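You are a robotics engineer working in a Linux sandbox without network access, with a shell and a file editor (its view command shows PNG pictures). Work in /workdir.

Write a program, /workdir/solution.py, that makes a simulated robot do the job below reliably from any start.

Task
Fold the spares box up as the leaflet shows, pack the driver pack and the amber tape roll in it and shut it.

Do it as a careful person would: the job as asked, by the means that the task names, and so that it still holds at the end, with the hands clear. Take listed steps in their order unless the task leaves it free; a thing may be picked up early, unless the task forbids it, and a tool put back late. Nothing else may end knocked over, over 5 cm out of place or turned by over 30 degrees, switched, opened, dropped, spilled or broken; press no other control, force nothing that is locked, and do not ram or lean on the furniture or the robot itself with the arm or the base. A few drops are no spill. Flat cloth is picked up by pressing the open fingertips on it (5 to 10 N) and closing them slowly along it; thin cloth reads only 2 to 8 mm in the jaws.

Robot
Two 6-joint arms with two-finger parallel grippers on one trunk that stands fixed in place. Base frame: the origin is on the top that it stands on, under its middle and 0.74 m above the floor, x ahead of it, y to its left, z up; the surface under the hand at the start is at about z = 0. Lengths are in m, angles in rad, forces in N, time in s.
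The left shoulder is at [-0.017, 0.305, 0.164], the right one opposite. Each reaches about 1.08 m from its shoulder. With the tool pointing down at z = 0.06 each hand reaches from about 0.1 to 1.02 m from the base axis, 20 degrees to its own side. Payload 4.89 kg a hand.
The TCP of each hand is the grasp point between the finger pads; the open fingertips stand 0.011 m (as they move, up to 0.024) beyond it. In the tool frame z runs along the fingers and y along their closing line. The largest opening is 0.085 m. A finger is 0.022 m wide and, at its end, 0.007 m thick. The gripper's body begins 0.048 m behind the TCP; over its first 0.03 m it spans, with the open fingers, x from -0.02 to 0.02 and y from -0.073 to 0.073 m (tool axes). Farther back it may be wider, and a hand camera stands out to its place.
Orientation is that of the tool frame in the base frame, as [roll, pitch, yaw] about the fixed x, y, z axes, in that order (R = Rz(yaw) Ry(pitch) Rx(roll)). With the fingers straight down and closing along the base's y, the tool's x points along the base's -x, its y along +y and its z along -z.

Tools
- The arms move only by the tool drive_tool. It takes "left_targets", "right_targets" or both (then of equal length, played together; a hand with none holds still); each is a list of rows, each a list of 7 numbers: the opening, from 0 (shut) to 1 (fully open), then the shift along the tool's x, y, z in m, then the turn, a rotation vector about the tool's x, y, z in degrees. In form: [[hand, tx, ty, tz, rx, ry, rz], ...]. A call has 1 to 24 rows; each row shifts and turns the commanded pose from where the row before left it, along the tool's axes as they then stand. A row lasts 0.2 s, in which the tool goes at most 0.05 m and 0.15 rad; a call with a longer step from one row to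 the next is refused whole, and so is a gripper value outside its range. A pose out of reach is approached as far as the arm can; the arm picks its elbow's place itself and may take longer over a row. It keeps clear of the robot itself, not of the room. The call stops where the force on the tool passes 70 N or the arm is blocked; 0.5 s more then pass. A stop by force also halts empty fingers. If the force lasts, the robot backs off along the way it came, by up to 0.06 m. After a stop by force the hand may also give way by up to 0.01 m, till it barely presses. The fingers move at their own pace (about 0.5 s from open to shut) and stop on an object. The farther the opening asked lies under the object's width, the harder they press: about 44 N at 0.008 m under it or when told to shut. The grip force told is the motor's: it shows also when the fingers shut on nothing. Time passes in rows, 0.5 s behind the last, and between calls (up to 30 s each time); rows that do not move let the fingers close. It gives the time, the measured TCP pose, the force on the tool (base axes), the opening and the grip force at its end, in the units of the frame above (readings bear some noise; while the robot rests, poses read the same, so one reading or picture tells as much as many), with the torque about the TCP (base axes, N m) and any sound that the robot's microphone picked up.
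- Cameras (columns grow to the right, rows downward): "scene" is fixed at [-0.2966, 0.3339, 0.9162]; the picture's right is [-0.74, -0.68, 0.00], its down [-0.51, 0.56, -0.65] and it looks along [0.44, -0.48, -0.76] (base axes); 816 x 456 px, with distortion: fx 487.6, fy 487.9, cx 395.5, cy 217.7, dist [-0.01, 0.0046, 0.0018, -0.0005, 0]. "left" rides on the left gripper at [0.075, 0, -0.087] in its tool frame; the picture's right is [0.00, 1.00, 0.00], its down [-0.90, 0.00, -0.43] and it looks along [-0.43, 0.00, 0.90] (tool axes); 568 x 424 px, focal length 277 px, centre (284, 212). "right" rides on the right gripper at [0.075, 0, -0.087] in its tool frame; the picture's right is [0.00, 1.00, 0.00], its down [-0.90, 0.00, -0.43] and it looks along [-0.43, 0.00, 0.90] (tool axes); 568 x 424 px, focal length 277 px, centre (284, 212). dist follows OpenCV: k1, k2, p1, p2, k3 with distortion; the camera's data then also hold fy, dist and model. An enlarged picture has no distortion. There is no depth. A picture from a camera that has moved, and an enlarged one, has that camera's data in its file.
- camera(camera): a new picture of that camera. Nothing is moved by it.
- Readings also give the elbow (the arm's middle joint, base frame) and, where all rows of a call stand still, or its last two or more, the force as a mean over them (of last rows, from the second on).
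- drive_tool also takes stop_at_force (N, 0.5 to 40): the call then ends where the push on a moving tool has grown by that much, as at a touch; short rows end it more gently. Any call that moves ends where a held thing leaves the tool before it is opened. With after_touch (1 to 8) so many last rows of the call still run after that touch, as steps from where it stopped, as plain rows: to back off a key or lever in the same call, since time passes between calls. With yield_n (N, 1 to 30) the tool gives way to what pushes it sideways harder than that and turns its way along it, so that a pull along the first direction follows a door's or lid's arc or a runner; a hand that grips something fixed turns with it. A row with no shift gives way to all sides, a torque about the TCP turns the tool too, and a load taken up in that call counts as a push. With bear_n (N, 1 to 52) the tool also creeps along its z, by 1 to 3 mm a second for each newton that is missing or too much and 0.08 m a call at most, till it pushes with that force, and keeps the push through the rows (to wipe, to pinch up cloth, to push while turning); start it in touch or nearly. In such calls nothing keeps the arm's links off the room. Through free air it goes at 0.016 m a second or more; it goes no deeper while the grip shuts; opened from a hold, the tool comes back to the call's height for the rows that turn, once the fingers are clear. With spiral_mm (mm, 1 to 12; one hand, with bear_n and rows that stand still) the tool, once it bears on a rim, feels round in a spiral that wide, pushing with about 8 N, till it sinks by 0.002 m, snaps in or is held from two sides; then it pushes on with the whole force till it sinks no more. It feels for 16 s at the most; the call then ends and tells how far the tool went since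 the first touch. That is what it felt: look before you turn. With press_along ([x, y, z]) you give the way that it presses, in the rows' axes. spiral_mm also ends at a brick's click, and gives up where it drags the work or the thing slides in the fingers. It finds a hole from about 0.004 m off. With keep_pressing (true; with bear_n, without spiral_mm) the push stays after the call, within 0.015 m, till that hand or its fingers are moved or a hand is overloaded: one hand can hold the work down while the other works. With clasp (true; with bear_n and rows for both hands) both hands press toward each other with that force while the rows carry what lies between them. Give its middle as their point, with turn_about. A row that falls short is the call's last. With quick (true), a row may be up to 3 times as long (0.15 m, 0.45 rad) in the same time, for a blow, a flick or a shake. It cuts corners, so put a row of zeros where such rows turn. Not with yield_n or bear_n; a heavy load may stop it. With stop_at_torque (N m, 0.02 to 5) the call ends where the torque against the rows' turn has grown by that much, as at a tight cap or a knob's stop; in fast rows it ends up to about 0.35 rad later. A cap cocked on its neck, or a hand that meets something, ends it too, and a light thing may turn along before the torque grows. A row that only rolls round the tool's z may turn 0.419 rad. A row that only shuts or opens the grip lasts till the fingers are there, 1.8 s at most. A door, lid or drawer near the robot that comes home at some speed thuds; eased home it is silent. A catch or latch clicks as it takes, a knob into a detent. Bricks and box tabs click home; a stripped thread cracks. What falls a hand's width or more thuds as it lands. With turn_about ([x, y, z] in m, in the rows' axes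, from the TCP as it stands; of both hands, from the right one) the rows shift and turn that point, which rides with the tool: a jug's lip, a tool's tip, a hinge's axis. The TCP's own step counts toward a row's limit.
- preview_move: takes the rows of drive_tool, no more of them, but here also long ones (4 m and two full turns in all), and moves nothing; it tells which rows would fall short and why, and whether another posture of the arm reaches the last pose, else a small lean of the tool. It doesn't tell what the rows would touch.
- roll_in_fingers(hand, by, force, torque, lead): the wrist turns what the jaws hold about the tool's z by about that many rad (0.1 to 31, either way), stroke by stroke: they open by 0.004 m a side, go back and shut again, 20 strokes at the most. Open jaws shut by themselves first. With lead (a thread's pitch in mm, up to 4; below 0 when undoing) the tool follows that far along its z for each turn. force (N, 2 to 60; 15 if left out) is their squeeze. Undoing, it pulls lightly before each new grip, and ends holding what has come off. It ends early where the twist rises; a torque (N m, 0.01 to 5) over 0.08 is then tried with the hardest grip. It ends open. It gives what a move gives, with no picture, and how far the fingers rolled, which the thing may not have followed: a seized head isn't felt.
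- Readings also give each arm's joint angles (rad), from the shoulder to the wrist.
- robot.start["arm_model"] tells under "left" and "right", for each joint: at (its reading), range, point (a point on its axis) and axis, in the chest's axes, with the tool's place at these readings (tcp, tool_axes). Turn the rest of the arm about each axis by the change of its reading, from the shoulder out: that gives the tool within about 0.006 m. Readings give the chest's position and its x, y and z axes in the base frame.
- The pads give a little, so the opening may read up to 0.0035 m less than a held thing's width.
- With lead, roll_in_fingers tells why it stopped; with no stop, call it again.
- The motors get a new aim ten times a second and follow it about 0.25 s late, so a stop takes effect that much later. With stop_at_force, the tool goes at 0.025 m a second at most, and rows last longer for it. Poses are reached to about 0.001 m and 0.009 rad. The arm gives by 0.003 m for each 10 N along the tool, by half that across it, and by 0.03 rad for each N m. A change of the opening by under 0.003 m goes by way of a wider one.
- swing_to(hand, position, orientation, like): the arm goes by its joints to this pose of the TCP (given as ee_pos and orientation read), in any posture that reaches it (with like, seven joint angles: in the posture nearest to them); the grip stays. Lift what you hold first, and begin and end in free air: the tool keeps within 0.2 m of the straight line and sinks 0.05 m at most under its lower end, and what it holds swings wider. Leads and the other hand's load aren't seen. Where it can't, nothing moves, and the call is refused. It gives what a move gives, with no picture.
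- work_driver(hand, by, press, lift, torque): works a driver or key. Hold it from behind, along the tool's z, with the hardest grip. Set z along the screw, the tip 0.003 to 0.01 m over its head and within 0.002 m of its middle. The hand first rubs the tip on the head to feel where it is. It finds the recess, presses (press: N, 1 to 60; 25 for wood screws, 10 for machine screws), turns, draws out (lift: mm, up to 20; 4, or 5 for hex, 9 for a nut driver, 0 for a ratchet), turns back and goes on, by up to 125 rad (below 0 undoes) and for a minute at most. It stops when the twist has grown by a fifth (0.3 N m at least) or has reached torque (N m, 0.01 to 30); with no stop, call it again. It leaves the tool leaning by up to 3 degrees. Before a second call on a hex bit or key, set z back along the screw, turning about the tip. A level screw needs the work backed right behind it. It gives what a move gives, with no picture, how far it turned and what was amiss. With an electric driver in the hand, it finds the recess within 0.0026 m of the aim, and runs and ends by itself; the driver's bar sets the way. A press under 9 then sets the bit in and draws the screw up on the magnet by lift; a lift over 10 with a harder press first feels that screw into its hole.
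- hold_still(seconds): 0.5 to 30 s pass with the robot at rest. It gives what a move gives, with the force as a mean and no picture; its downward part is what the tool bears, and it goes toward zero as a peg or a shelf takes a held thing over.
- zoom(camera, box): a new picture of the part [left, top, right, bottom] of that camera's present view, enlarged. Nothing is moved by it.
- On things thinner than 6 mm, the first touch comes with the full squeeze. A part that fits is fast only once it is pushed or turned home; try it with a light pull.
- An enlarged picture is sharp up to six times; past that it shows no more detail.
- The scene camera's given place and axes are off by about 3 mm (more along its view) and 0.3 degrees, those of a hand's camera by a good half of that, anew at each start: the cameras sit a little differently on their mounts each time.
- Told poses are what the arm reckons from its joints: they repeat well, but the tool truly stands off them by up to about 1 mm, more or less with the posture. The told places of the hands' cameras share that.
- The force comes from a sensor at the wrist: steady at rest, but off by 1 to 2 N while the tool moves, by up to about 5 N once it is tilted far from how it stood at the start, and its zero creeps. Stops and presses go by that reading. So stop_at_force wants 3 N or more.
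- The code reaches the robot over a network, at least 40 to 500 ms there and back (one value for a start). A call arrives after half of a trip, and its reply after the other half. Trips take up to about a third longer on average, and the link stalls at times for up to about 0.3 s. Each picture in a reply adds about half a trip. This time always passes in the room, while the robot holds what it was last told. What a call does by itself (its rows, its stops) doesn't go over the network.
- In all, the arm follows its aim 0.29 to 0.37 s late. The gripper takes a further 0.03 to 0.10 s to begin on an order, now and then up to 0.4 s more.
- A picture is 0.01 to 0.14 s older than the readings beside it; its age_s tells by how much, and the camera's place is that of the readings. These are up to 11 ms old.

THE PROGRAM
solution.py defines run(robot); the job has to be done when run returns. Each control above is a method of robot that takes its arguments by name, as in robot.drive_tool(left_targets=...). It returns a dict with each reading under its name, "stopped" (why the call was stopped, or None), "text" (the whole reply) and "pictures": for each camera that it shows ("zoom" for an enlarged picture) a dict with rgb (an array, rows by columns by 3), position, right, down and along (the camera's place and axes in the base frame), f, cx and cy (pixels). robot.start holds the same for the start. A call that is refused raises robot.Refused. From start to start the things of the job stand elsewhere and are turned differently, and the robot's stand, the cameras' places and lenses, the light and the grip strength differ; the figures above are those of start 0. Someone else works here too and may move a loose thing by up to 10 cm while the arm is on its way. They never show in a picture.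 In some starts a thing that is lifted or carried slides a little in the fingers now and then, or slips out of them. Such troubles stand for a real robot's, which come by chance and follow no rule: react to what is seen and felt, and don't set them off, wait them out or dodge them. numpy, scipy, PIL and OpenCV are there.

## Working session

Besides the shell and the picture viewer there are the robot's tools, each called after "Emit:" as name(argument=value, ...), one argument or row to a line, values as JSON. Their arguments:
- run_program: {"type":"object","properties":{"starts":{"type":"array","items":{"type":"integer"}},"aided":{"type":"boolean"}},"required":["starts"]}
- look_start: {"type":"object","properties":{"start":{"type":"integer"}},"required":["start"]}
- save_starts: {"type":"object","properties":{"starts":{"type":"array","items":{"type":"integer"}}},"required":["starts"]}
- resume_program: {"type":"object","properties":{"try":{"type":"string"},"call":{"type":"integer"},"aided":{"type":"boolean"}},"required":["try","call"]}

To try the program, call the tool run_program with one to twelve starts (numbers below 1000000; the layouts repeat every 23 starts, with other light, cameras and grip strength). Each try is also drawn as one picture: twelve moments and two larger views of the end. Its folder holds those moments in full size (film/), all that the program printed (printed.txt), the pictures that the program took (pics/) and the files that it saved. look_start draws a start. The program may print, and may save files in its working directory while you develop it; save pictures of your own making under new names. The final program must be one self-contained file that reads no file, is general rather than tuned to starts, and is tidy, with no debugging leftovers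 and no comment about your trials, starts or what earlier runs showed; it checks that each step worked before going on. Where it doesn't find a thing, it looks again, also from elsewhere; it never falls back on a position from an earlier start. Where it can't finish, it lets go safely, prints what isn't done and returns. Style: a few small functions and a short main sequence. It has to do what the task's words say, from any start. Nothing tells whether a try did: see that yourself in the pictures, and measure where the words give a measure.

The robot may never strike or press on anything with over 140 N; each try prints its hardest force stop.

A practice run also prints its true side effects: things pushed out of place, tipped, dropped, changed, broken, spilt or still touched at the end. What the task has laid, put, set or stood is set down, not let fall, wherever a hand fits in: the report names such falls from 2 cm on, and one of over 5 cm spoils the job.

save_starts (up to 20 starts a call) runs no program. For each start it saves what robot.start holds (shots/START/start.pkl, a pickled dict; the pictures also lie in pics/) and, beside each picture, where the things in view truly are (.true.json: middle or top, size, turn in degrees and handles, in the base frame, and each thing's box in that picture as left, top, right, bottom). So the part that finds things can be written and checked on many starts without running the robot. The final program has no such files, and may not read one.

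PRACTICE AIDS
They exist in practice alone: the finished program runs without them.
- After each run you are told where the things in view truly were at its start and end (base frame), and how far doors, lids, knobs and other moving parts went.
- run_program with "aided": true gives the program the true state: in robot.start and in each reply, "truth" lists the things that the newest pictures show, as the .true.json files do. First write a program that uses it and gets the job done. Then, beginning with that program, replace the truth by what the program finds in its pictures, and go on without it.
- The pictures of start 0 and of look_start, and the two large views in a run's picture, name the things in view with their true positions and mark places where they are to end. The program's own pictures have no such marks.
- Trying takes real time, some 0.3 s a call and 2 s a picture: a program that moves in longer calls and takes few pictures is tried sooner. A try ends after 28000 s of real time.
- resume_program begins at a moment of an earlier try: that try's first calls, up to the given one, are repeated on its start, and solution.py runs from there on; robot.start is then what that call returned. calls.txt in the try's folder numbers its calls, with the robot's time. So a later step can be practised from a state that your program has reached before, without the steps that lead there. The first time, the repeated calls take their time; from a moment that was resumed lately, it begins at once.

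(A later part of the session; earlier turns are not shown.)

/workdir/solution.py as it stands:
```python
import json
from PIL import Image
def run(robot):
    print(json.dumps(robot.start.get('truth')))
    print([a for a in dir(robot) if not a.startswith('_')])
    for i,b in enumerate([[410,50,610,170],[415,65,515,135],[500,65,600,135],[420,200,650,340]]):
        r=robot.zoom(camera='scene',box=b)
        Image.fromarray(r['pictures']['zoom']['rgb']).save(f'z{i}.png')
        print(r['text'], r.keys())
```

```bash
cd /workdir; mkdir -p dev; cat > dev/lib0.py <<'E'
import json, time
import numpy as np
from scipy.spatial.transform import Rotation as Rot
from PIL import Image
np.set_printoptions(precision=4, suppress=True, linewidth=200)
TIP = 0.024

def rz(a):
    return Rot.from_euler('z', a, degrees=True).as_matrix()
def rot(axis, a):
    axis = np.asarray(axis, float)
    return Rot.from_rotvec(axis / np.linalg.norm(axis) * np.radians(a)).as_matrix()
def down(yaw):
    """fingers down, camera side (tool x) toward yaw"""
    return rz(yaw) @ np.diag([1., -1, -1])

class Bot:
    def __init__(s, robot):
        s.r = robot; s.last = robot.start
        s.cmd = {}; s.grip = {}
        s.truth = {}
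        s.take(robot.start)
        for h in ('left', 'right'):
            s.cmd[h] = s.pose(h); s.grip[h] = float(np.clip(s.last[h + '_opening'] / 0.085, 0, 1))
            if s.grip[h] < 0.02: s.grip[h] = 0
    def take(s, rep):
        if 'left_ee_pos' in rep: s.last = rep
        for t in rep.get('truth') or []:
            s.truth[t['name']] = t
        return rep
    def pose(s, h):
        return np.array(s.last[h + '_ee_pos']), Rot.from_euler('xyz', s.last[h + '_orientation']).as_matrix()
    def force(s, h):
        return np.array(s.last[h + '_contact_force'])
    def move(s, left=None, right=None, step=0.045, turn=0.14, **kw):
        ways = {h: w for h, w in (('left', left), ('right', right)) if w}
        n = max(len(w) for w in ways.values())
        rows = {h: [] for h in ways}; poses = {h: [] for h in ways}
        cur = {h: (*s.cmd[h], s.grip[h]) for h in ways}
        for i in range(n):
            tgt = {}
            for h, w in ways.items():
                t = w[min(i, len(w) - 1)]
                tgt[h] = (cur[h][0] if t[0] is None else np.array(t[0], float), cur[h][1] if len(t) < 2 or t[1] is None else t[1], cur[h][2] if len(t) < 3 else t[2])
            rv = {h: Rot.from_matrix(cur[h][1].T @ tgt[h][1]).as_rotvec() for h in ways}
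            k = int(max(1, *[np.ceil(max(np.linalg.norm(tgt[h][0] - cur[h][0]) / step, np.linalg.norm(rv[h]) / turn)) for h in ways]))
            for h in ways:
                p0, R0, g0 = cur[h]; p, R = p0, R0
                for j in range(1, k + 1):
                    q = p0 + (tgt[h][0] - p0) * j / k; Q = R0 @ Rot.from_rotvec(rv[h] * j / k).as_matrix()
                    rows[h].append([float(g0 + (tgt[h][2] - g0) * j / k), *map(float, R.T @ (q - p)), *map(float, np.degrees(rv[h] / k))])
                    p, R = q, Q; poses[h].append((q, Q))
                cur[h] = tgt[h]
        N = len(next(iter(rows.values())))
        for a in range(0, N, 24):
            b = min(N, a + 24)
            rep = s.take(s.r.drive_tool(**{h + '_targets': [[min(1., max(0., r[0]))] + r[1:] for r in rows[h][a:b]] for h in ways}, **kw))
            for h in ways:
                s.cmd[h] = poses[h][b - 1]; s.grip[h] = rows[h][b - 1][0]
            if rep['stopped']:
                print('   stopped:', rep['stopped'])
                for h in ways: s.cmd[h] = s.pose(h)
                return rep
        return rep
    def show(s, tag=''):
        out = f"[{tag}] t={s.last['t']:.0f}"
        for h in ('left', 'right'):
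            p, R = s.pose(h)
            out += f" {h[0].upper()} p={p} err={np.round((p - s.cmd[h][0]) * 1000, 1)} F={s.force(h)} o={s.last[h + '_opening']}"
        print(out)
    def parts(s, tag=''):
        b = s.truth.get('spares box', {})
        names = dict(LS='left side', RS='right side', LF='left front ear', RF='right front ear', LB='left back ear', RB='right back ear', FW='front wall', WT='wall top', IW='inner wall', BW='back wall', LID='lid', LW='left lid wing', RW='right lid wing', FL='lid flap')
        print(f'   <{tag}>', b.get('centre'), b.get('yaw'), b.get('tilt'), ' '.join(f"{k}={s.truth['spares box ' + n]['now']:.0f}" for k, n in names.items() if 'spares box ' + n in s.truth and abs(s.truth['spares box ' + n]['now']) > 0.4))
    def snap(s, cam, name=None):
        rep = s.take(s.r.camera(camera=cam)); pic = rep['pictures'][cam]
        if name: Image.fromarray(pic['rgb']).save(name + '.png')
        return pic
E
cat > dev/e1.py <<'E'
def run(robot):
    b = Bot(robot)
    t0=time.time()
    r=b.move(left=[([0.5,0.37,0.36],),([0.3,0.15,0.3],down(180),0)], right=[([0.55,-0.09,0.36],),([0.28,-0.2,0.36],down(180),0)])
    print(r['text']); print(r.keys(), r['pictures'].keys(), time.time()-t0)
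    b.show(); b.parts(); print(list(b.truth))
    b.snap('left','l1'); b.snap('right','r1'); print(time.time()-t0); print(list(b.truth))
    b.move(right=[([0.22,-0.1,0.04],)]); b.show()
    r=b.move(right=[([0.22,-0.1,0.02],)],step=0.002,stop_at_force=4); b.show('touch'); print(r['text'])
    r=b.move(right=[(None,),(None,)]); b.show('still')
    r=b.move(right=[(b.cmd['right'][0]-[0,0,0.002],)]); b.show('2mm')
    r=b.move(right=[(None,),(None,)]); b.show('still')
    r=b.move(right=[(b.cmd['right'][0]-[0,0,0.002],)]); b.show('2mm')
    r=b.move(right=[(None,),(None,)]); b.show('still')
    b.move(left=[([0.3,0.15,0.2],)]); b.show('left moved')
    b.move(left=[([0.3,0.15,0.15],)]); b.show('left moved')
    r=b.move(right=[(None,),(None,)]); b.show('still')
    r=b.move(right=[(b.cmd['right'][0]+[0,0,0.02],)]); b.show('up')
    b.snap('scene','s1')
    print(time.time()-t0)
E
cat dev/lib0.py dev/e1.py > solution.py
```

```text
(no output)
```

Emit:
run_program(
  starts=[4],
  aided=true,
)

```text
start 4: the program ran to its end; ended at 18 s after 15 calls; force stops 0; side effects: none; picture: runs/005_start4/film.png
truly, at the start (base frame, m): spares box middle [0.248, -0.04, 0.002], turned 160.0 degrees; spares box inside top [0.248, -0.042, 0.003], turned 160.0 degrees; amber tape roll middle [0.004, 0.179, 0.008], turned 50.0 degrees; box leaflet middle [0.564, -0.037, 0.133], turned -85.0 degrees; spares box left front ear middle [0.39, 0.022, 0.002], turned to -0.0 degrees (shut 90.0, open 0.0); spares box left side middle [0.354, -0.079, 0.002], turned to 0.0 degrees (shut 90.0, open 0.0); spares box left back ear middle [0.317, -0.179, 0.002], turned to 0.0 degrees (shut 90.0, open 0.0); spares box front wall middle [0.285, 0.06, 0.002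], turned to -0.0 degrees (shut 90.0, open 0.0); spares box wall top middle [0.295, 0.087, 0.002], turned to -0.0 degrees (shut 90.0, open 0.0); spares box inner wall middle [0.305, 0.114, 0.002], turned to -0.0 degrees (shut 90.0, open 0.0); spares box left lid wing middle [0.271, -0.275, 0.002], turned to 0.0 degrees (shut 90.0, open 0.0); spares box back wall middle [0.211, -0.141, 0.002], turned to -0.0 degrees (shut 90.0, open 0.0)
truly, at the end (base frame, m): spares box middle [0.248, -0.04, 0.002], turned 160.0 degrees; driver pack middle [0.224, 0.221, 0.009], turned 68.0 degrees; spares box inside top [0.248, -0.042, 0.003], turned 160.0 degrees; amber tape roll middle [0.004, 0.179, 0.008], turned 50.0 degrees; spares box back wall middle [0.211, -0.141, 0.002], turned to 0.0 degrees (shut 90.0, open 0.0); spares box right back ear middle [0.106, -0.102, 0.002], turned to 0.0 degrees (shut 90.0, open 0.0); spares box right side middle [0.143, -0.002, 0.002], turned to 0.0 degrees (shut 90.0, open 0.0); spares box left back ear middle [0.317, -0.179, 0.002], turned to 0.0 degrees (shut 90.0, open 0.0); spares box left side middle [0.354, -0.079, 0.002], turned to 0.0 degrees (shut 90.0, open 0.0); spares box lid middle [0.177, -0.237, 0.002], turned to -0.0 degrees (shut 90.0, open 0.0); spares box inner wall middle [0.305, 0.114, 0.002], turned to -0.0 degrees (shut 90.0, open 0.0); spares box wall top middle [0.295, 0.087, 0.002], turned to -0.0 degrees (shut 90.0, open 0.0); spares box front wall middle [0.285, 0.06, 0.002], turned to -0.0 degrees (shut 90.0, open 0.0); spares box right lid wing middle [0.08, -0.205, 0.002], turned to 0.0 degrees (shut 90.0, open 0.0); spares box left lid wing middle [0.271, -0.275, 0.002], turned to -0.0 degrees (shut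 90.0, open 0.0); spares box right front ear middle [0.18, 0.099, 0.002], turned to -0.0 degrees (shut 90.0, open 0.0)
truly, parts that move: spares box left front ear turns from 90 (shut) to 0 (open) degrees: -0 at the start, -0 to -0 on the way, -0 at the end; spares box left side turns from 90 (shut) to 0 (open) degrees: 0 at the start, 0 to 0 on the way, 0 at the end; spares box left back ear turns from 90 (shut) to 0 (open) degrees: 0 at the start, 0 to 0 on the way, 0 at the end; spares box front wall turns from 90 (shut) to 0 (open) degrees: -0 at the start, -0 to -0 on the way, -0 at the end; spares box wall top turns from 90 (shut) to 0 (open) degrees: -0 at the start, -0 to -0 on the way, -0 at the end; spares box inner wall turns from 90 (shut) to 0 (open) degrees: -0 at the start, -0 to -0 on the way, -0 at the end; spares box left lid wing turns from 90 (shut) to 0 (open) degrees: 0 at the start, 0 to 0 on the way, -0 at the end; spares box back wall turns from 90 (shut) to 0 (open) degrees: -0 at the start, -0 to -0 on the way, 0 at the end
0.2 -0.1  0. ] F=[ 0.6  0.4 -0.6] o=0.0 R p=[ 0.22   -0.0993  0.0263] err=[0. 0. 0.] F=[0.1 0.1 0.9] o=0.0
t: 8.2
left_ee_pos: [0.2998, 0.1499, 0.3]
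left_orientation: [-3.14, 0.005, -3.138]
left_contact_force: [0.6, 0.4, -0.6]
left_ft_torque: [-0.05, 0.08, -0.02]
left_opening: 0.0
left_grasp_force: 23.8
left_joint angles: [0.464, -0.379, 0.0, 1.993, 1.62, 1.573, 0.468]
left_elbow: [-0.0841, 0.4841, 0.5587]
right_ee_pos: [0.22, -0.0993, 0.0263]
right_orientation: [3.14, 0.002, 3.141]
right_contact_force: [0.1, 0.1, 0.9]
right_ft_torque: [0.02, -0.03, 0.01]
right_opening: 0.0
right_grasp_force: 19.9
right_joint angles: [0.724, 0.014, 0.0, 2.515, 2.532, 1.571, 0.724]
right_elbow: [0.0601, -0.4111, 0.5891]
right joints allow a turn about the tool's z of: [2.269, -3.665]
chest position: [-0.0, 0.0001, 0.1641]
chest axes: [[1.0, 0.0, 0.0], [0.0, 1.0, 0.0], [0.0, 0.0, 1.0]]
stopped in row 9 (right hand): the force on the tool changed by as much as was asked; the commanded pose now lies on the row's line, as far along as the tool got
[still] t=9 L p=[0.2998 0.1499 0.3   ] err=[-0.2 -0.1  0. ] F=[ 0.2  0.6 -0.3] o=0.0 R p=[ 0.2199 -0.0994  0.0263] err=[-0.1 -0.1  0. ] F=[0.  0.1 0.9] o=0.0
[2mm] t=10 L p=[0.2997 0.1499 0.3   ] err=[-0.3 -0.1  0. ] F=[ 0.5  0.8 -0.2] o=0.0 R p=[ 0.2199 -0.0994  0.0261] err=[-0.1 -0.1  1.8] F=[-1.1 -1.3  6.6] o=0.0
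[still] t=11 L p=[0.2997 0.1499 0.3   ] err=[-0.3 -0.1  0. ] F=[0.3 1.  0.1] o=0.0 R p=[ 0.2199 -0.0994  0.0261] err=[-0.1 -0.1  1.8] F=[-1.2 -1.6  6.4] o=0.0
[2mm] t=12 L p=[0.2997 0.1499 0.3   ] err=[-0.3 -0.1  0. ] F=[ 0.5  0.7 -0.2] o=0.0 R p=[ 0.2199 -0.0994  0.026 ] err=[-0.1 -0.1  3.7] F=[-2.5 -2.6 12.7] o=0.0
[still] t=13 L p=[0.2997 0.1499 0.3   ] err=[-0.3 -0.1  0. ] F=[0.4 0.7 0.1] o=0.0 R p=[ 0.2199 -0.0994  0.026 ] err=[-0.1 -0.1  3.7] F=[-1.8 -2.5 12.5] o=0.0
[left moved] t=15 L p=[0.3002 0.1497 0.1999] err=[ 0.2 -0.3 -0.1] F=[0.3 0.1 0.1] o=0.0 R p=[ 0.2199 -0.0994  0.026 ] err=[-0.1 -0.1  3.7] F=[-1.9 -2.6 13.2] o=0.0
[left moved] t=16 L p=[0.3007 0.1497 0.1502] err=[ 0.7 -0.3  0.2] F=[0.6 0.  0.5] o=0.0 R p=[ 0.2199 -0.0994  0.026 ] err=[-0.1 -0.1  3.7] F=[-2.3 -2.5 12.6] o=0.0
[still] t=17 L p=[0.3007 0.1498 0.1501] err=[ 0.7 -0.2  0.1] F=[ 0.4 -0.2  0.5] o=0.0 R p=[ 0.22   -0.0993  0.026 ] err=[0.  0.  3.7] F=[-2.1 -2.3 12.5] o=0.0
[up] t=18 L p=[0.3007 0.1498 0.1501] err=[ 0.7 -0.2  0.1] F=[ 0.2 -0.1  0.3] o=0.0 R p=[ 0.2197 -0.0995  0.0427] err=[-0.3 -0.2  0.4] F=[0.  0.6 0.3] o=0.0
15.350737571716309
```

```bash
cd /workdir; head -30 runs/005_start4/printed.txt | cut -c1-600 | tail -13; cat > dev/m.py <<'E'
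#!/usr/bin/env python3
"""montage: m.py [-c cols] [-w width] files... -> tmp/a.png ; names without / are taken from the newest run"""
import sys,glob,os
from PIL import Image, ImageDraw
a=sys.argv[1:]; cols=2; W=None; run=sorted(glob.glob('/workdir/runs/*'),key=lambda p:int(os.path.basename(p).split('_')[0]))[-1]
while a and a[0][0]=='-':
    if a[0]=='-c': cols=int(a[1])
    if a[0]=='-w': W=int(a[1])
    if a[0]=='-r': run=glob.glob(f'/workdir/runs/{int(a[1]):03d}_*')[0]
    a=a[2:]
fs=[]
for x in a:
    fs+=sorted(glob.glob(x if x[0]=='/' else os.path.join(run,x if x.endswith('g') else x+'.png')))
ims=[Image.open(f).convert('RGB') for f in fs]
if W: ims=[i.resize((W,int(i.height*W/i.width)),Image.LANCZOS) for i in ims]
w=max(i.width for i in ims); h=max(i.height for i in ims)
out=Image.new('RGB',(w*min(cols,len(ims)),h*((len(ims)+cols-1)//cols)))
for k,(i,f) in enumerate(zip(ims,fs)):
    ImageDraw.Draw(i).text((3,3),os.path.basename(os.path.dirname(f))[:14]+' '+os.path.basename(f)[:-4],fill=(255,0,0)); out.paste(i,((k%cols)*w,(k//cols)*h))
out.save('/workdir/tmp/a.png'); print(run,len(fs),out.size)
E
chmod +x dev/m.py; dev/m.py -c 3 -w 540 l1 r1 s1; ls runs/005_start4/pics
```

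```text
left joints allow a turn about the tool's z of: [3.491, -2.443]
right joints allow a turn about the tool's z of: [2.618, -3.316]
chest position: [-0.0001, 0.0001, 0.1641]
chest axes: [[1.0, -0.0001, 0.0], [0.0001, 1.0, 0.0], [0.0, 0.0, 1.0]]
dict_keys(['stopped', 'text', 't', 'left_ee_pos', 'left_orientation', 'left_contact_force', 'left_ft_torque', 'left_opening', 'left_grasp_force', 'left_joint angles', 'left_elbow', 'right_ee_pos', 'right_orientation', 'right_contact_force', 'right_ft_torque', 'right_opening', 'right_grasp_force', 'right_joint angles', 'right_elbow', "left joints allow a turn about the tool's z of", "right joints allow a turn about the tool's z of", 'chest position', 'chest axes', 'truth', 'pictures']) dict_keys([]) 1.270012378692627
[] t=3 L p=[0.2994 0.1497 0.3   ] err=[-0.6 -0.3  0. ] F=[0.2 0.2 0.1] o=0.0 R p=[ 0.2796 -0.1999  0.3591] err=[-0.4  0.1 -0.9] F=[ 0.4  0.4 -0.2] o=0.0
   <> [0.248, -0.04, 0.002] 160.0 0 
['spares box', 'spares box inside', 'amber tape roll', 'box leaflet', 'spares box left front ear', 'spares box left side', 'spares box left back ear', 'spares box front wall', 'spares box wall top', 'spares box inner wall', 'spares box left lid wing', 'spares box back wall', 'spares box right front ear', 'spares box right side', 'spares box lid', 'spares box lid flap']
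2.8626301288604736
['spares box', 'spares box inside', 'amber tape roll', 'box leaflet', 'spares box left front ear', 'spares box left side', 'spares box left back ear', 'spares box front wall', 'spares box wall top', 'spares box inner wall', 'spares box left lid wing', 'spares box back wall', 'spares box right front ear', 'spares box right side', 'spares box lid', 'spares box lid flap', 'driver pack']
[] t=6 L p=[0.2997 0.1499 0.3   ] err=[-0.3 -0.1  0. ] F=[ 0.2  0.2 -0.4] o=0.0 R p=[ 0.2195 -0.0999  0.0401] err=[-0.5  0.1  0.1] F=[ 0.3 -0.5  0.1] o=0.0
   stopped: stopped in row 9 (right hand): the force on the tool changed by as much as was asked; the commanded pose now lies on the row's line, as far along as the tool got
[touch] t=8 L p=[0.2998 0.1499 0.3   ] err=[-0.2 -0.1  0. ] F=[ 0.6  0.4 -0.6] o=0.0 R p=[ 0.22   -0.0993  0.0263] err=[0. 0. 0.] F=[0.1 0.1 0.9] o=0.0
/workdir/runs/005_start4 3 (1620, 403)
000_left.json
000_left.png
000_right.json
000_right.png
000_scene.json
000_scene.png
002_left.json
002_left.png
003_right.json
003_right.png
018_scene.json
018_scene.png
```

View /workdir/tmp/a.png

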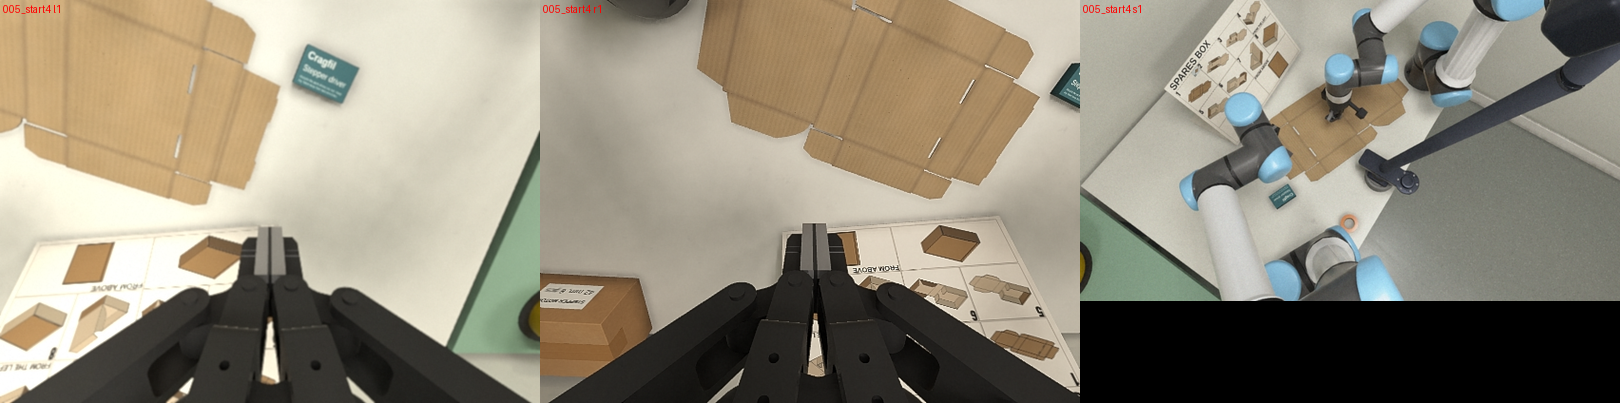

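```bash
cd /workdir; cat >> dev/lib0.py <<'E'

import builtins
def print(*a):
    with open('log.txt', 'a') as f: builtins.print(*a, file=f)
TIP = 0.0232
class Frame:
    def __init__(s, c, yaw):
        s.c = np.array([c[0], c[1], 0.]); s.yaw = yaw; s.R = rz(yaw)
    def p(s, x, y, z): return s.c + s.R @ [x, y, z]
    def tip(s, xyz, R, g=0, off=(0, 0)):
        """pose that puts the fingertip point (offset in tool x,y) at xyz; R in this frame"""
        Q = s.R @ R
        return (s.p(*xyz) - Q @ [off[0], off[1], TIP], Q, g)
E
cat > dev/e2.py <<'E'
def run(robot):
    b = Bot(robot)
    t=b.truth['spares box']; F=Frame(t['centre'],t['yaw'])
    D=down(0)
    b.move(left=[([0.5,0.37,0.36],),([0.35,0.15,0.3],down(180),0)], right=[([0.55,-0.09,0.36],),([0.25,-0.2,0.36],down(180),0)])
    b.move(right=[F.tip((0.03,0.065,0.03),D)])
    b.move(right=[F.tip((0.03,0.065,-0.003),D)],step=0.01); b.show('hold')
    H=-0.0864; L=0.0514; y=-0.03; o=(0.011,0)
    b.move(left=[F.tip((H-L-0.01,y,0.1),D,0,o),F.tip((H-L-0.01,y,0.01),D,0,o)])
    b.move(left=[F.tip((H-L-0.01,y,-0.004),D,0,o)],step=0.002,stop_at_force=3); b.show('table')
    b.move(left=[F.tip((H-L-0.005,y,0.0005),D,0,o)]); b.show()
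    for d in (-0.001,0,0.001,0.002):
        b.move(left=[F.tip((H-L+d,y,0.0005),D,0,o)]); b.show(f'edge {d}')
    b.snap('left','l0')
    for th in (5,10,20,30,45):
        a=np.radians(th)
        b.move(left=[F.tip((H-(L-0.002)*np.cos(a),y,0.0005+L*np.sin(a)),D,0,o)],step=0.003); b.show(f'th {th}')
        b.snap('left'); b.parts()
    b.snap('left','l1')
    for th in (60,90,110,130,150):
        a=np.radians(th)
        x=H-L*np.cos(a) if th<=90 else H-0.035*np.cos(a)
        z=0.03 if th<=90 else 0.035*np.sin(a)+0.002
        b.move(left=[F.tip((x,y,z),D,0,o),(None,),(None,)],step=0.008); b.show(f'th {th}')
        b.snap('left'); b.parts()
        b.move(left=[F.tip((H-L+0.005,y,0.02),D,0,o)],step=0.015); b.show(f'rel')
        b.snap('left'); b.parts()
    b.snap('left','l2')
    for i in range(3):
        robot.hold_still(seconds=10); b.snap('left'); b.parts()
    b.snap('scene','s1')
E
cat dev/lib0.py dev/e2.py > solution.py; cat > dev/l <<'E'
#!/bin/bash
# show log of the newest run(s)
n=${1:-1}
for d in $(ls -d /workdir/runs/* | sort -t/ -k4 -n | tail -$n); do echo "## $d"; cat $d/log.txt; done
E
chmod +x dev/l
```

```text
(no output)
```

Emit:
run_program(
  starts=[4],
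  aided=true,
)

```text
start 4: the program ran to its end; ended at 82 s after 50 calls; force stops 0; side effects: spares box is still touched; picture: runs/006_start4/film.png
truly, at the start (base frame, m): spares box middle [0.248, -0.04, 0.002], turned 160.0 degrees; spares box inside top [0.248, -0.042, 0.003], turned 160.0 degrees; amber tape roll middle [0.004, 0.179, 0.008], turned 50.0 degrees; box leaflet middle [0.564, -0.037, 0.133], turned -85.0 degrees; spares box left front ear middle [0.39, 0.022, 0.002], turned to -0.0 degrees (shut 90.0, open 0.0); spares box left side middle [0.354, -0.079, 0.002], turned to 0.0 degrees (shut 90.0, open 0.0); spares box left back ear middle [0.317, -0.179, 0.002], turned to 0.0 degrees (shut 90.0, open 0.0); spares box front wall middle [0.285, 0.06, 0.002], turned to -0.0 degrees (shut 90.0, open 0.0); spares box wall top middle [0.295, 0.087, 0.002], turned to -0.0 degrees (shut 90.0, open 0.0); spares box inner wall middle [0.305, 0.114, 0.002], turned to -0.0 degrees (shut 90.0, open 0.0); spares box left lid wing middle [0.271, -0.275, 0.002], turned to 0.0 degrees (shut 90.0, open 0.0); spares box back wall middle [0.211, -0.141, 0.002], turned to -0.0 degrees (shut 90.0, open 0.0)
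truly, at the end (base frame, m): spares box middle [0.247, -0.04, 0.002], turned 160.0 degrees; driver pack middle [0.224, 0.221, 0.009], turned 68.0 degrees; spares box inside top [0.246, -0.042, 0.003], turned 160.0 degrees; amber tape roll middle [0.004, 0.179, 0.008], turned 50.0 degrees; spares box back wall middle [0.21, -0.141, 0.002], turned to 0.0 degrees (shut 90.0, open 0.0); spares box left side middle [0.352, -0.078, 0.002], turned to 0.1 degrees (shut 90.0, open 0.0); spares box left front ear middle [0.388, 0.023, 0.002], turned to -0.0 degrees (shut 90.0, open 0.0); spares box right back ear middle [0.105, -0.103, 0.002], turned to 0.2 degrees (shut 90.0, open 0.0); spares box right side middle [0.141, -0.002, 0.002], turned to 0.1 degrees (shut 90.0, open 0.0); spares box left back ear middle [0.316, -0.179, 0.002], turned to 0.1 degrees (shut 90.0, open 0.0); spares box lid middle [0.176, -0.237, 0.002], turned to -0.0 degrees (shut 90.0, open 0.0); box leaflet middle [0.564, -0.037, 0.133], turned -85.0 degrees; spares box right lid wing middle [0.079, -0.206, 0.002], turned to 0.0 degrees (shut 90.0, open 0.0); spares box front wall middle [0.283, 0.061, 0.002], turned to 0.0 degrees (shut 90.0, open 0.0); spares box wall top middle [0.293, 0.088, 0.002], turned to -0.0 degrees (shut 90.0, open 0.0); spares box left lid wing middle [0.271, -0.275, 0.002], turned to -0.0 degrees (shut 90.0, open 0.0)
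truly, parts that move: spares box left front ear turns from 90 (shut) to 0 (open) degrees: -0 at the start, -0 to -0 on the way, -0 at the end; spares box left side turns from 90 (shut) to 0 (open) degrees: 0 at the start, 0 to 0.2 on the way, 0.1 at the end; spares box left back ear turns from 90 (shut) to 0 (open) degrees: 0 at the start, 0 to 0.1 on the way, 0.1 at the end; spares box front wall turns from 90 (shut) to 0 (open) degrees: -0 at the start, -0 to -0 on the way, 0 at the end; spares box wall top turns from 90 (shut) to 0 (open) degrees: -0 at the start, -0 to -0 on the way, -0 at the end; spares box inner wall turns from 90 (shut) to 0 (open) degrees: -0 at the start, -0 to -0 on the way, -0 at the end; spares box left lid wing turns from 90 (shut) to 0 (open) degrees: 0 at the start, 0 to 0 on the way, -0 at the end; spares box back wall turns from 90 (shut) to 0 (open) degrees: -0 at the start, -0 to 0.1 on the way, 0 at the end
```

```bash
cd /workdir; dev/l; dev/m.py -c 2 -w 540 l0 l1 l2 s1
```

```text
## /workdir/runs/006_start4
[hold] t=7 L p=[0.3501 0.1501 0.3004] err=[0.1 0.1 0.4] F=[ 0.5  0.6 -0.4] o=0.0 R p=[ 0.1982 -0.0902  0.0259] err=[0.6 0.6 5.7] F=[-2.9 -4.  16.1] o=0.0
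   stopped: stopped in row 7 (left hand): the force on the tool changed by as much as was asked; the commanded pose now lies on the row's line, as far along as the tool got
[table] t=12 L p=[ 0.4081 -0.0659  0.0237] err=[0. 0. 0.] F=[0.2 0.9 0.7] o=0.0 R p=[ 0.1985 -0.0899  0.0262] err=[0.9 0.9 6. ] F=[ 0.3 -0.3  1.9] o=0.0
[] t=13 L p=[ 0.402  -0.0645  0.0239] err=[-0.8 -0.1  0.2] F=[0.4 0.5 0.2] o=0.0 R p=[ 0.1984 -0.09    0.0262] err=[0.8 0.8 6. ] F=[0.5 0.6 2.1] o=0.0
[edge -0.001] t=14 L p=[ 0.3986 -0.063   0.0238] err=[-0.4  0.   0.1] F=[0.9 0.1 0.3] o=0.0 R p=[ 0.1983 -0.09    0.0262] err=[0.7 0.8 6. ] F=[0.7 0.5 1.5] o=0.0
[edge 0] t=15 L p=[ 0.3973 -0.0627  0.0238] err=[-0.8  0.   0.1] F=[ 1.2 -0.1 -0.2] o=0.0 R p=[ 0.1981 -0.0901  0.0262] err=[0.5 0.7 6. ] F=[-0.5  0.4  2. ] o=0.0
[edge 0.001] t=16 L p=[ 0.3974 -0.0627  0.0238] err=[ 0.3 -0.3  0.1] F=[ 0.7  0.  -0.1] o=0.0 R p=[ 0.1982 -0.0901  0.0262] err=[0.6 0.7 6. ] F=[-0.8  0.1  1.4] o=0.0
[edge 0.002] t=17 L p=[ 0.3963 -0.0623  0.0237] err=[ 0.1 -0.3  0. ] F=[ 1.6  0.  -0.2] o=0.0 R p=[ 0.1983 -0.09    0.0262] err=[0.7 0.8 6. ] F=[-0.3 -0.3  2. ] o=0.0
[th 5] t=18 L p=[ 0.3958 -0.0617  0.0283] err=[-0.2  0.3  0.1] F=[ 0.8  0.  -0.1] o=0.0 R p=[ 0.1982 -0.09    0.0262] err=[0.6 0.8 6. ] F=[-0.3  0.3  2. ] o=0.0
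   <> [0.247, -0.04, 0.002] 160.0 0 
[th 10] t=20 L p=[ 0.3958 -0.0614  0.0323] err=[ 0.3  0.4 -0.3] F=[ 0.3  0.6 -0.8] o=0.0 R p=[ 0.1982 -0.09    0.0262] err=[0.6 0.8 6. ] F=[-0.3  0.2  1.9] o=0.0
   <> [0.247, -0.04, 0.002] 160.0 0 
[th 20] t=21 L p=[ 0.3935 -0.0617  0.0413] err=[ 0.1 -0.7  0. ] F=[ 0.4  0.2 -0.6] o=0.0 R p=[ 0.1982 -0.09    0.0262] err=[0.6 0.8 6. ] F=[-0.4  0.3  2. ] o=0.0
   <> [0.247, -0.04, 0.002] 160.0 0 
[th 30] t=23 L p=[ 0.3897 -0.0598  0.0494] err=[-0.3 -0.   0. ] F=[ 0.7  0.4 -0.6] o=0.0 R p=[ 0.1982 -0.09    0.0262] err=[0.6 0.8 6. ] F=[-0.3  0.2  1.8] o=0.0
   <> [0.247, -0.04, 0.002] 160.0 0 
[th 45] t=25 L p=[ 0.3823 -0.0574  0.0601] err=[-0.3 -0.3  0.1] F=[ 0.4  0.6 -0.2] o=0.0 R p=[ 0.1982 -0.09    0.0262] err=[0.6 0.8 6. ] F=[-0.1  0.1  1.6] o=0.0
   <> [0.247, -0.04, 0.002] 160.0 0 
[th 60] t=27 L p=[ 0.374  -0.054   0.0534] err=[ 0.1 -0.1  0.2] F=[0.8 0.2 0.1] o=0.0 R p=[ 0.1982 -0.09    0.0262] err=[0.6 0.8 6. ] F=[-0.1  0.3  1.5] o=0.0
   <> [0.247, -0.04, 0.002] 160.0 0 
[rel] t=28 L p=[ 0.3932 -0.0608  0.0428] err=[-0.2  0.2 -0.4] F=[0.3 0.2 0.2] o=0.0 R p=[ 0.1982 -0.09    0.0262] err=[0.6 0.8 6. ] F=[ 0.2 -0.2  2.2] o=0.0
   <> [0.247, -0.04, 0.002] 160.0 0 
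[th 90] t=31 L p=[ 0.35   -0.0454  0.0533] err=[ 0.2 -0.3  0.1] F=[ 0.6  0.2 -0.3] o=0.0 R p=[ 0.1982 -0.0901  0.0262] err=[0.6 0.7 6. ] F=[ 0.3 -0.4  1.7] o=0.0
   <> [0.247, -0.04, 0.002] 160.0 0 
[rel] t=33 L p=[ 0.3931 -0.0608  0.0429] err=[-0.3  0.2 -0.3] F=[0.  0.4 0.1] o=0.0 R p=[ 0.1983 -0.0901  0.0262] err=[0.7 0.7 6. ] F=[-0.2 -0.3  2. ] o=0.0
   <> [0.247, -0.04, 0.002] 160.0 0 
[th 110] t=36 L p=[ 0.3388 -0.0412  0.0585] err=[ 0.3 -0.2  0.4] F=[ 0.8  0.5 -0.3] o=0.0 R p=[ 0.1983 -0.0901  0.0262] err=[0.7 0.7 6. ] F=[0.  0.4 2. ] o=0.0
   <> [0.247, -0.04, 0.002] 160.0 0 
[rel] t=38 L p=[ 0.3941 -0.0612  0.0428] err=[ 0.7 -0.2 -0.4] F=[ 0.6  0.  -0.2] o=0.0 R p=[ 0.1983 -0.0901  0.0262] err=[0.7 0.7 6. ] F=[0.5 0.3 1.8] o=0.0
   <> [0.247, -0.04, 0.002] 160.0 0 
[th 130] t=41 L p=[ 0.3288 -0.0373  0.0527] err=[0.2 0.1 0.7] F=[ 1.1 -0.1  0.1] o=0.0 R p=[ 0.1983 -0.0901  0.0262] err=[0.7 0.7 6. ] F=[ 0.4 -0.1  1.7] o=0.0
   <> [0.247, -0.04, 0.002] 160.0 0 
[rel] t=43 L p=[ 0.3933 -0.0615  0.0431] err=[-0.1 -0.5 -0.1] F=[ 0.1  0.7 -0.3] o=0.0 R p=[ 0.1983 -0.09    0.0262] err=[0.7 0.8 6. ] F=[0.1 0.6 1.7] o=0.0
   <> [0.247, -0.04, 0.002] 160.0 0 
[th 150] t=46 L p=[ 0.3214 -0.0353  0.043 ] err=[ 0.1 -0.5  0.3] F=[0.8 0.1 0.2] o=0.0 R p=[ 0.1983 -0.0901  0.0262] err=[0.7 0.7 6. ] F=[0.2 0.4 1.6] o=0.0
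   <> [0.247, -0.04, 0.002] 160.0 0 
[rel] t=48 L p=[ 0.3934 -0.0612  0.0428] err=[ 0.  -0.2 -0.4] F=[-0.1  0.3  0.1] o=0.0 R p=[ 0.1983 -0.09    0.0262] err=[0.7 0.8 6. ] F=[0.9 0.4 1.2] o=0.0
   <> [0.247, -0.04, 0.002] 160.0 0 
   <> [0.247, -0.04, 0.002] 160.0 0 
   <> [0.247, -0.04, 0.002] 160.0 0 
   <> [0.247, -0.04, 0.002] 160.0 0 
/workdir/runs/006_start4 4 (1080, 806)
```

View /workdir/tmp/a.png

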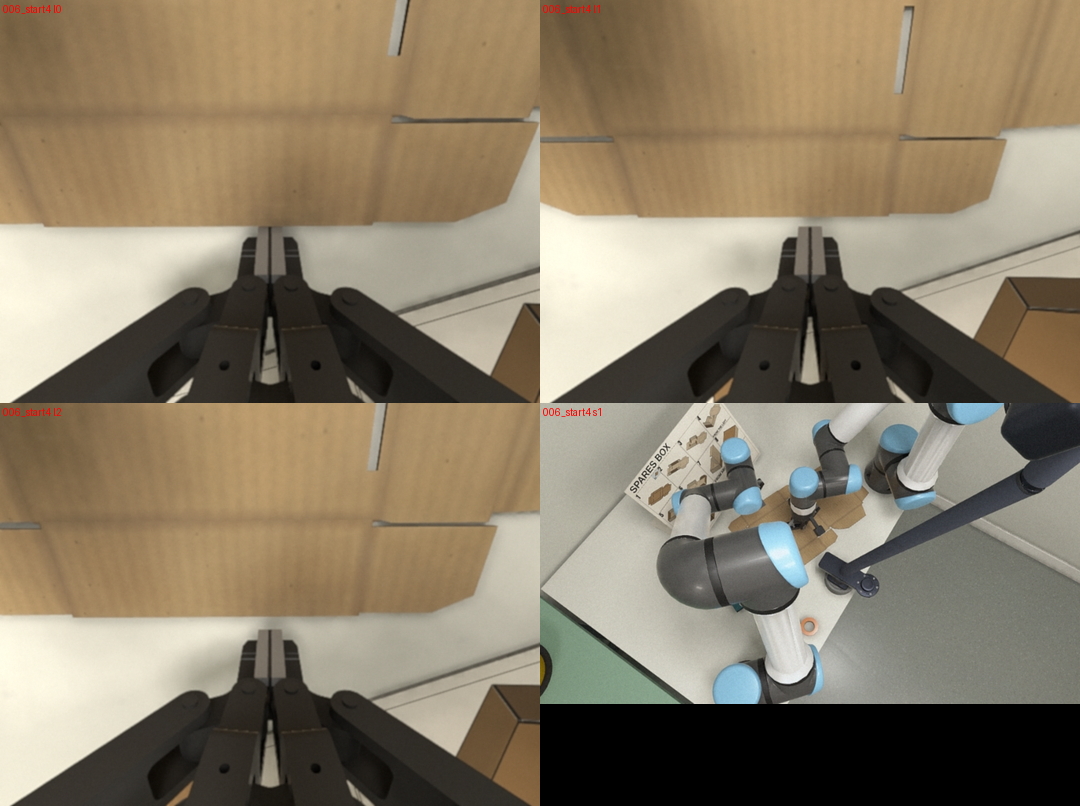

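```bash
cd /workdir; python3 - <<'E'
s=open('dev/lib0.py').read()
s=s.replace("for h in ways: s.cmd[h] = s.pose(h)","for h in s.cmd: s.cmd[h] = s.pose(h)")
s=s.replace("""out += f" {h[0].upper()} p={p} err={np.round((p - s.cmd[h][0]) * 1000, 1)} F={s.force(h)} o={s.last[h + '_opening']}\"""",
"""Q = s.F.R.T if hasattr(s, 'F') else np.eye(3); f = lambda v: ','.join(f'{x:.1f}' for x in v)
            out += f" {h[0].upper()} e={f(Q @ (p - s.cmd[h][0]) * 1000)} F={f(Q @ s.force(h))}\"""")
s=s.replace("print('   stopped:', rep['stopped'])","print('   stopped:', rep['stopped'][:90])")
open('dev/lib0.py','w').write(s)
E
cat > dev/e2.py <<'E'
def run(robot):
    b = Bot(robot)
    t=b.truth['spares box']; b.F=F=Frame(t['centre'],t['yaw'])
    D=down(0)
    b.move(left=[([0.5,0.37,0.36],),([0.35,0.15,0.3],down(180),0)], right=[([0.55,-0.09,0.36],),([0.25,-0.2,0.36],down(180),0)])
    b.move(right=[F.tip((0.03,0.02,0.03),D)])
    b.move(right=[F.tip((0.03,0.02,-0.007),D)],step=0.01); b.show('hold')
    H=-0.0864; L=0.0514; y=-0.0; o=(0.011,0)
    b.move(left=[F.tip((H-L-0.01,y,0.1),D,0,o),F.tip((H-L-0.01,y,0.01),D,0,o)])
    b.move(left=[F.tip((H-L-0.005,y,0.0007),D,0,o)]); b.show()
    for d in (0,0.001,0.002,0.003):
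        b.move(left=[F.tip((H-L+d,y,0.0007),D,0,o)]); b.show(f'edge {d}')
    b.snap('left','l0')
    for th in (5,10,20,30,45):
        a=np.radians(th)
        b.move(left=[F.tip((H-(L-0.003)*np.cos(a),y,0.0005+L*np.sin(a)),D,0,o)],step=0.003); b.show(f'th {th}')
        b.snap('left'); b.parts()
    b.snap('left','l1')
    if b.truth['spares box left side']['now']<10: return
    for th in (60,90,110,130,150):
        a=np.radians(th)
        x=H-L*np.cos(a) if th<=90 else H-0.035*np.cos(a)
        z=0.03 if th<=90 else 0.035*np.sin(a)+0.002
        b.move(left=[F.tip((x,y,z),D,0,o),(None,),(None,)],step=0.008); b.show(f'th {th}')
        b.snap('left'); b.parts()
        b.move(left=[F.tip((H-L+0.005,y,0.02),D,0,o)],step=0.015)
        b.snap('left'); b.parts('rel')
    b.snap('left','l2')
    for i in range(3):
        robot.hold_still(seconds=10); b.snap('left'); b.parts()
    b.snap('scene','s1')
E
cat dev/lib0.py dev/e2.py > solution.py
```

```text
(no output)
```

Emit:
run_program(
  starts=[4],
  aided=true,
)

```text
start 4: the program ran to its end; ended at 22 s after 21 calls; force stops 0; side effects: spares box is still touched; picture: runs/007_start4/film.png
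truly, at the start (base frame, m): spares box middle [0.248, -0.04, 0.002], turned 160.0 degrees; spares box inside top [0.248, -0.042, 0.003], turned 160.0 degrees; amber tape roll middle [0.004, 0.179, 0.008], turned 50.0 degrees; box leaflet middle [0.564, -0.037, 0.133], turned -85.0 degrees; spares box left front ear middle [0.39, 0.022, 0.002], turned to -0.0 degrees (shut 90.0, open 0.0); spares box left side middle [0.354, -0.079, 0.002], turned to 0.0 degrees (shut 90.0, open 0.0); spares box left back ear middle [0.317, -0.179, 0.002], turned to 0.0 degrees (shut 90.0, open 0.0); spares box front wall middle [0.285, 0.06, 0.002], turned to -0.0 degrees (shut 90.0, open 0.0); spares box wall top middle [0.295, 0.087, 0.002], turned to -0.0 degrees (shut 90.0, open 0.0); spares box inner wall middle [0.305, 0.114, 0.002], turned to -0.0 degrees (shut 90.0, open 0.0); spares box left lid wing middle [0.271, -0.275, 0.002], turned to 0.0 degrees (shut 90.0, open 0.0); spares box back wall middle [0.211, -0.141, 0.002], turned to -0.0 degrees (shut 90.0, open 0.0)
truly, at the end (base frame, m): spares box middle [0.248, -0.04, 0.002], turned 160.0 degrees; driver pack middle [0.224, 0.221, 0.009], turned 68.0 degrees; amber tape roll middle [0.004, 0.179, 0.008], turned 50.0 degrees; spares box left side middle [0.354, -0.078, 0.002], turned to 0.0 degrees (shut 90.0, open 0.0); spares box right side middle [0.143, -0.002, 0.002], turned to 0.1 degrees (shut 90.0, open 0.0); spares box back wall middle [0.212, -0.141, 0.002], turned to 0.1 degrees (shut 90.0, open 0.0); spares box right back ear middle [0.107, -0.102, 0.002], turned to 0.1 degrees (shut 90.0, open 0.0); spares box left front ear middle [0.39, 0.023, 0.002], turned to -0.0 degrees (shut 90.0, open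 0.0); spares box left back ear middle [0.317, -0.179, 0.002], turned to 0.1 degrees (shut 90.0, open 0.0); spares box front wall middle [0.285, 0.061, 0.002], turned to -0.0 degrees (shut 90.0, open 0.0); spares box right front ear middle [0.18, 0.099, 0.002], turned to -0.0 degrees (shut 90.0, open 0.0); spares box wall top middle [0.295, 0.088, 0.002], turned to -0.0 degrees (shut 90.0, open 0.0); spares box inner wall middle [0.305, 0.115, 0.002], turned to -0.0 degrees (shut 90.0, open 0.0); box leaflet middle [0.564, -0.037, 0.133], turned -85.0 degrees; spares box lid middle [0.177, -0.237, 0.002], turned to -0.1 degrees (shut 90.0, open 0.0); spares box right lid wing middle [0.08, -0.205, 0.002], turned to 0.0 degrees (shut 90.0, open 0.0)
truly, parts that move: spares box left front ear turns from 90 (shut) to 0 (open) degrees: -0 at the start, -0 to -0 on the way, -0 at the end; spares box left side turns from 90 (shut) to 0 (open) degrees: 0 at the start, 0 to 9.7 on the way, 0 at the end; spares box left back ear turns from 90 (shut) to 0 (open) degrees: 0 at the start, 0 to 0.1 on the way, 0.1 at the end; spares box front wall turns from 90 (shut) to 0 (open) degrees: -0 at the start, -0 to -0 on the way, -0 at the end; spares box wall top turns from 90 (shut) to 0 (open) degrees: -0 at the start, -0 to -0 on the way, -0 at the end; spares box inner wall turns from 90 (shut) to 0 (open) degrees: -0 at the start, -0 to -0 on the way, -0 at the end; spares box left lid wing turns from 90 (shut) to 0 (open) degrees: 0 at the start, 0 to 0 on the way, -0 at the end; spares box back wall turns from 90 (shut) to 0 (open) degrees: -0 at the start, -0 to 0.1 on the way, 0.1 at the end
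```

```bash
cd /workdir; dev/l
```

```text
## /workdir/runs/007_start4
[hold] t=7 L e=0.2,-0.2,0.4 F=-0.2,-0.6,-0.2 R e=0.1,0.3,9.6 F=3.1,7.0,27.1
[] t=10 L e=-0.6,0.2,0.3 F=-0.2,-0.4,0.3 R e=0.0,0.1,9.6 F=2.5,6.9,28.1
[edge 0] t=11 L e=0.2,-0.0,-0.1 F=-0.4,0.1,0.1 R e=0.0,0.1,9.6 F=2.6,6.9,27.8
[edge 0.001] t=12 L e=-0.9,-0.1,0.1 F=-0.2,-0.1,0.0 R e=0.0,0.1,9.6 F=2.4,6.5,28.3
[edge 0.002] t=13 L e=-1.7,-0.1,0.4 F=-3.4,-0.7,0.0 R e=0.0,0.1,9.6 F=2.6,6.9,28.1
[edge 0.003] t=14 L e=-2.8,-0.2,1.1 F=-6.0,1.2,-0.4 R e=0.0,0.1,9.6 F=2.7,6.4,27.6
[th 5] t=15 L e=-2.8,-0.3,-0.3 F=-7.6,-0.5,-1.5 R e=0.1,-0.0,9.6 F=2.9,6.4,27.7
   <> [0.248, -0.04, 0.002] 160.0 0 LS=5
[th 10] t=17 L e=-2.6,-0.1,0.3 F=-6.7,-0.6,-2.5 R e=0.1,-0.1,9.6 F=2.6,6.6,27.5
   <> [0.248, -0.04, 0.002] 160.0 0 LS=10
[th 20] t=18 L e=-0.3,-0.1,0.5 F=-0.5,-0.3,-0.2 R e=0.1,-0.1,9.6 F=2.9,6.3,28.1
   <> [0.248, -0.04, 0.002] 160.0 0 
[th 30] t=20 L e=-0.2,-0.3,0.0 F=-0.0,-0.5,-0.1 R e=0.1,-0.1,9.6 F=2.9,6.1,27.5
   <> [0.248, -0.04, 0.002] 160.0 0 
[th 45] t=22 L e=-0.9,-0.1,0.1 F=-0.4,-0.1,-0.6 R e=0.1,-0.2,9.6 F=2.8,5.9,27.4
   <> [0.248, -0.04, 0.002] 160.0 0 
```

```bash
cd /workdir; sed -i 's/0.02,-0.007/0.02,-0.009/; s/for d in (0,0.001,0.002,0.003)/for d in (0.003,0.007)/; s/(L-0.003)/(L-0.007)/; s/for th in (5,10,20,30,45)/for th in (5,10,15,20,25,30,38,45)/; s/0.0005+L\*np.sin(a)/0.0005+(L-0.007)*np.sin(a)/' dev/e2.py; cat dev/lib0.py dev/e2.py > solution.py
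```

```text
(no output)
```

Emit:
run_program(
  starts=[4],
  aided=true,
)

```text
start 4: the program ran to its end; ended at 78 s after 53 calls; force stops 0; side effects: spares box is still touched; picture: runs/008_start4/film.png
truly, at the start (base frame, m): spares box middle [0.248, -0.04, 0.002], turned 160.0 degrees; spares box inside top [0.248, -0.042, 0.003], turned 160.0 degrees; amber tape roll middle [0.004, 0.179, 0.008], turned 50.0 degrees; box leaflet middle [0.564, -0.037, 0.133], turned -85.0 degrees; spares box left front ear middle [0.39, 0.022, 0.002], turned to -0.0 degrees (shut 90.0, open 0.0); spares box left side middle [0.354, -0.079, 0.002], turned to 0.0 degrees (shut 90.0, open 0.0); spares box left back ear middle [0.317, -0.179, 0.002], turned to 0.0 degrees (shut 90.0, open 0.0); spares box front wall middle [0.285, 0.06, 0.002], turned to -0.0 degrees (shut 90.0, open 0.0); spares box wall top middle [0.295, 0.087, 0.002], turned to -0.0 degrees (shut 90.0, open 0.0); spares box inner wall middle [0.305, 0.114, 0.002], turned to -0.0 degrees (shut 90.0, open 0.0); spares box left lid wing middle [0.271, -0.275, 0.002], turned to 0.0 degrees (shut 90.0, open 0.0); spares box back wall middle [0.211, -0.141, 0.002], turned to -0.0 degrees (shut 90.0, open 0.0)
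truly, at the end (base frame, m): spares box middle [0.248, -0.039, 0.001], turned 160.0 degrees; driver pack middle [0.224, 0.221, 0.009], turned 68.0 degrees; amber tape roll middle [0.004, 0.179, 0.008], turned 50.0 degrees; spares box left side middle [0.348, -0.075, 0.017], turned to 38.5 degrees (shut 90.0, open 0.0); spares box right side middle [0.143, 0.0, 0.002], turned to 0.1 degrees (shut 90.0, open 0.0); spares box back wall middle [0.211, -0.139, 0.002], turned to 0.2 degrees (shut 90.0, open 0.0); spares box right back ear middle [0.106, -0.1, 0.002], turned to 0.2 degrees (shut 90.0, open 0.0); spares box front wall middle [0.285, 0.062, 0.002], turned to 0.0 degrees (shut 90.0, open 0.0); spares box left back ear middle [0.311, -0.175, 0.017], turned to 0.1 degrees (shut 90.0, open 0.0); spares box left front ear middle [0.385, 0.026, 0.017], turned to -0.0 degrees (shut 90.0, open 0.0); spares box right front ear middle [0.18, 0.101, 0.002], turned to -0.0 degrees (shut 90.0, open 0.0); box leaflet middle [0.564, -0.037, 0.133], turned -85.0 degrees; spares box wall top middle [0.295, 0.089, 0.002], turned to -0.0 degrees (shut 90.0, open 0.0); spares box inner wall middle [0.305, 0.116, 0.002], turned to -0.0 degrees (shut 90.0, open 0.0); spares box lid middle [0.176, -0.235, 0.002], turned to -0.3 degrees (shut 90.0, open 0.0); spares box right lid wing middle [0.079, -0.203, 0.002], turned to 0.0 degrees (shut 90.0, open 0.0)
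truly, parts that move: spares box left front ear turns from 90 (shut) to 0 (open) degrees: -0 at the start, -0 to -0 on the way, -0 at the end; spares box left side turns from 90 (shut) to 0 (open) degrees: 0 at the start, 0 to 75.1 on the way, 38.5 at the end; spares box left back ear turns from 90 (shut) to 0 (open) degrees: 0 at the start, 0 to 0.1 on the way, 0.1 at the end; spares box front wall turns from 90 (shut) to 0 (open) degrees: -0 at the start, -0 to -0 on the way, 0 at the end; spares box wall top turns from 90 (shut) to 0 (open) degrees: -0 at the start, -0 to -0 on the way, -0 at the end; spares box inner wall turns from 90 (shut) to 0 (open) degrees: -0 at the start, -0 to -0 on the way, -0 at the end; spares box left lid wing turns from 90 (shut) to 0 (open) degrees: 0 at the start, 0 to 0 on the way, -0 at the end; spares box back wall turns from 90 (shut) to 0 (open) degrees: -0 at the start, -0 to 0.3 on the way, 0.2 at the end
```

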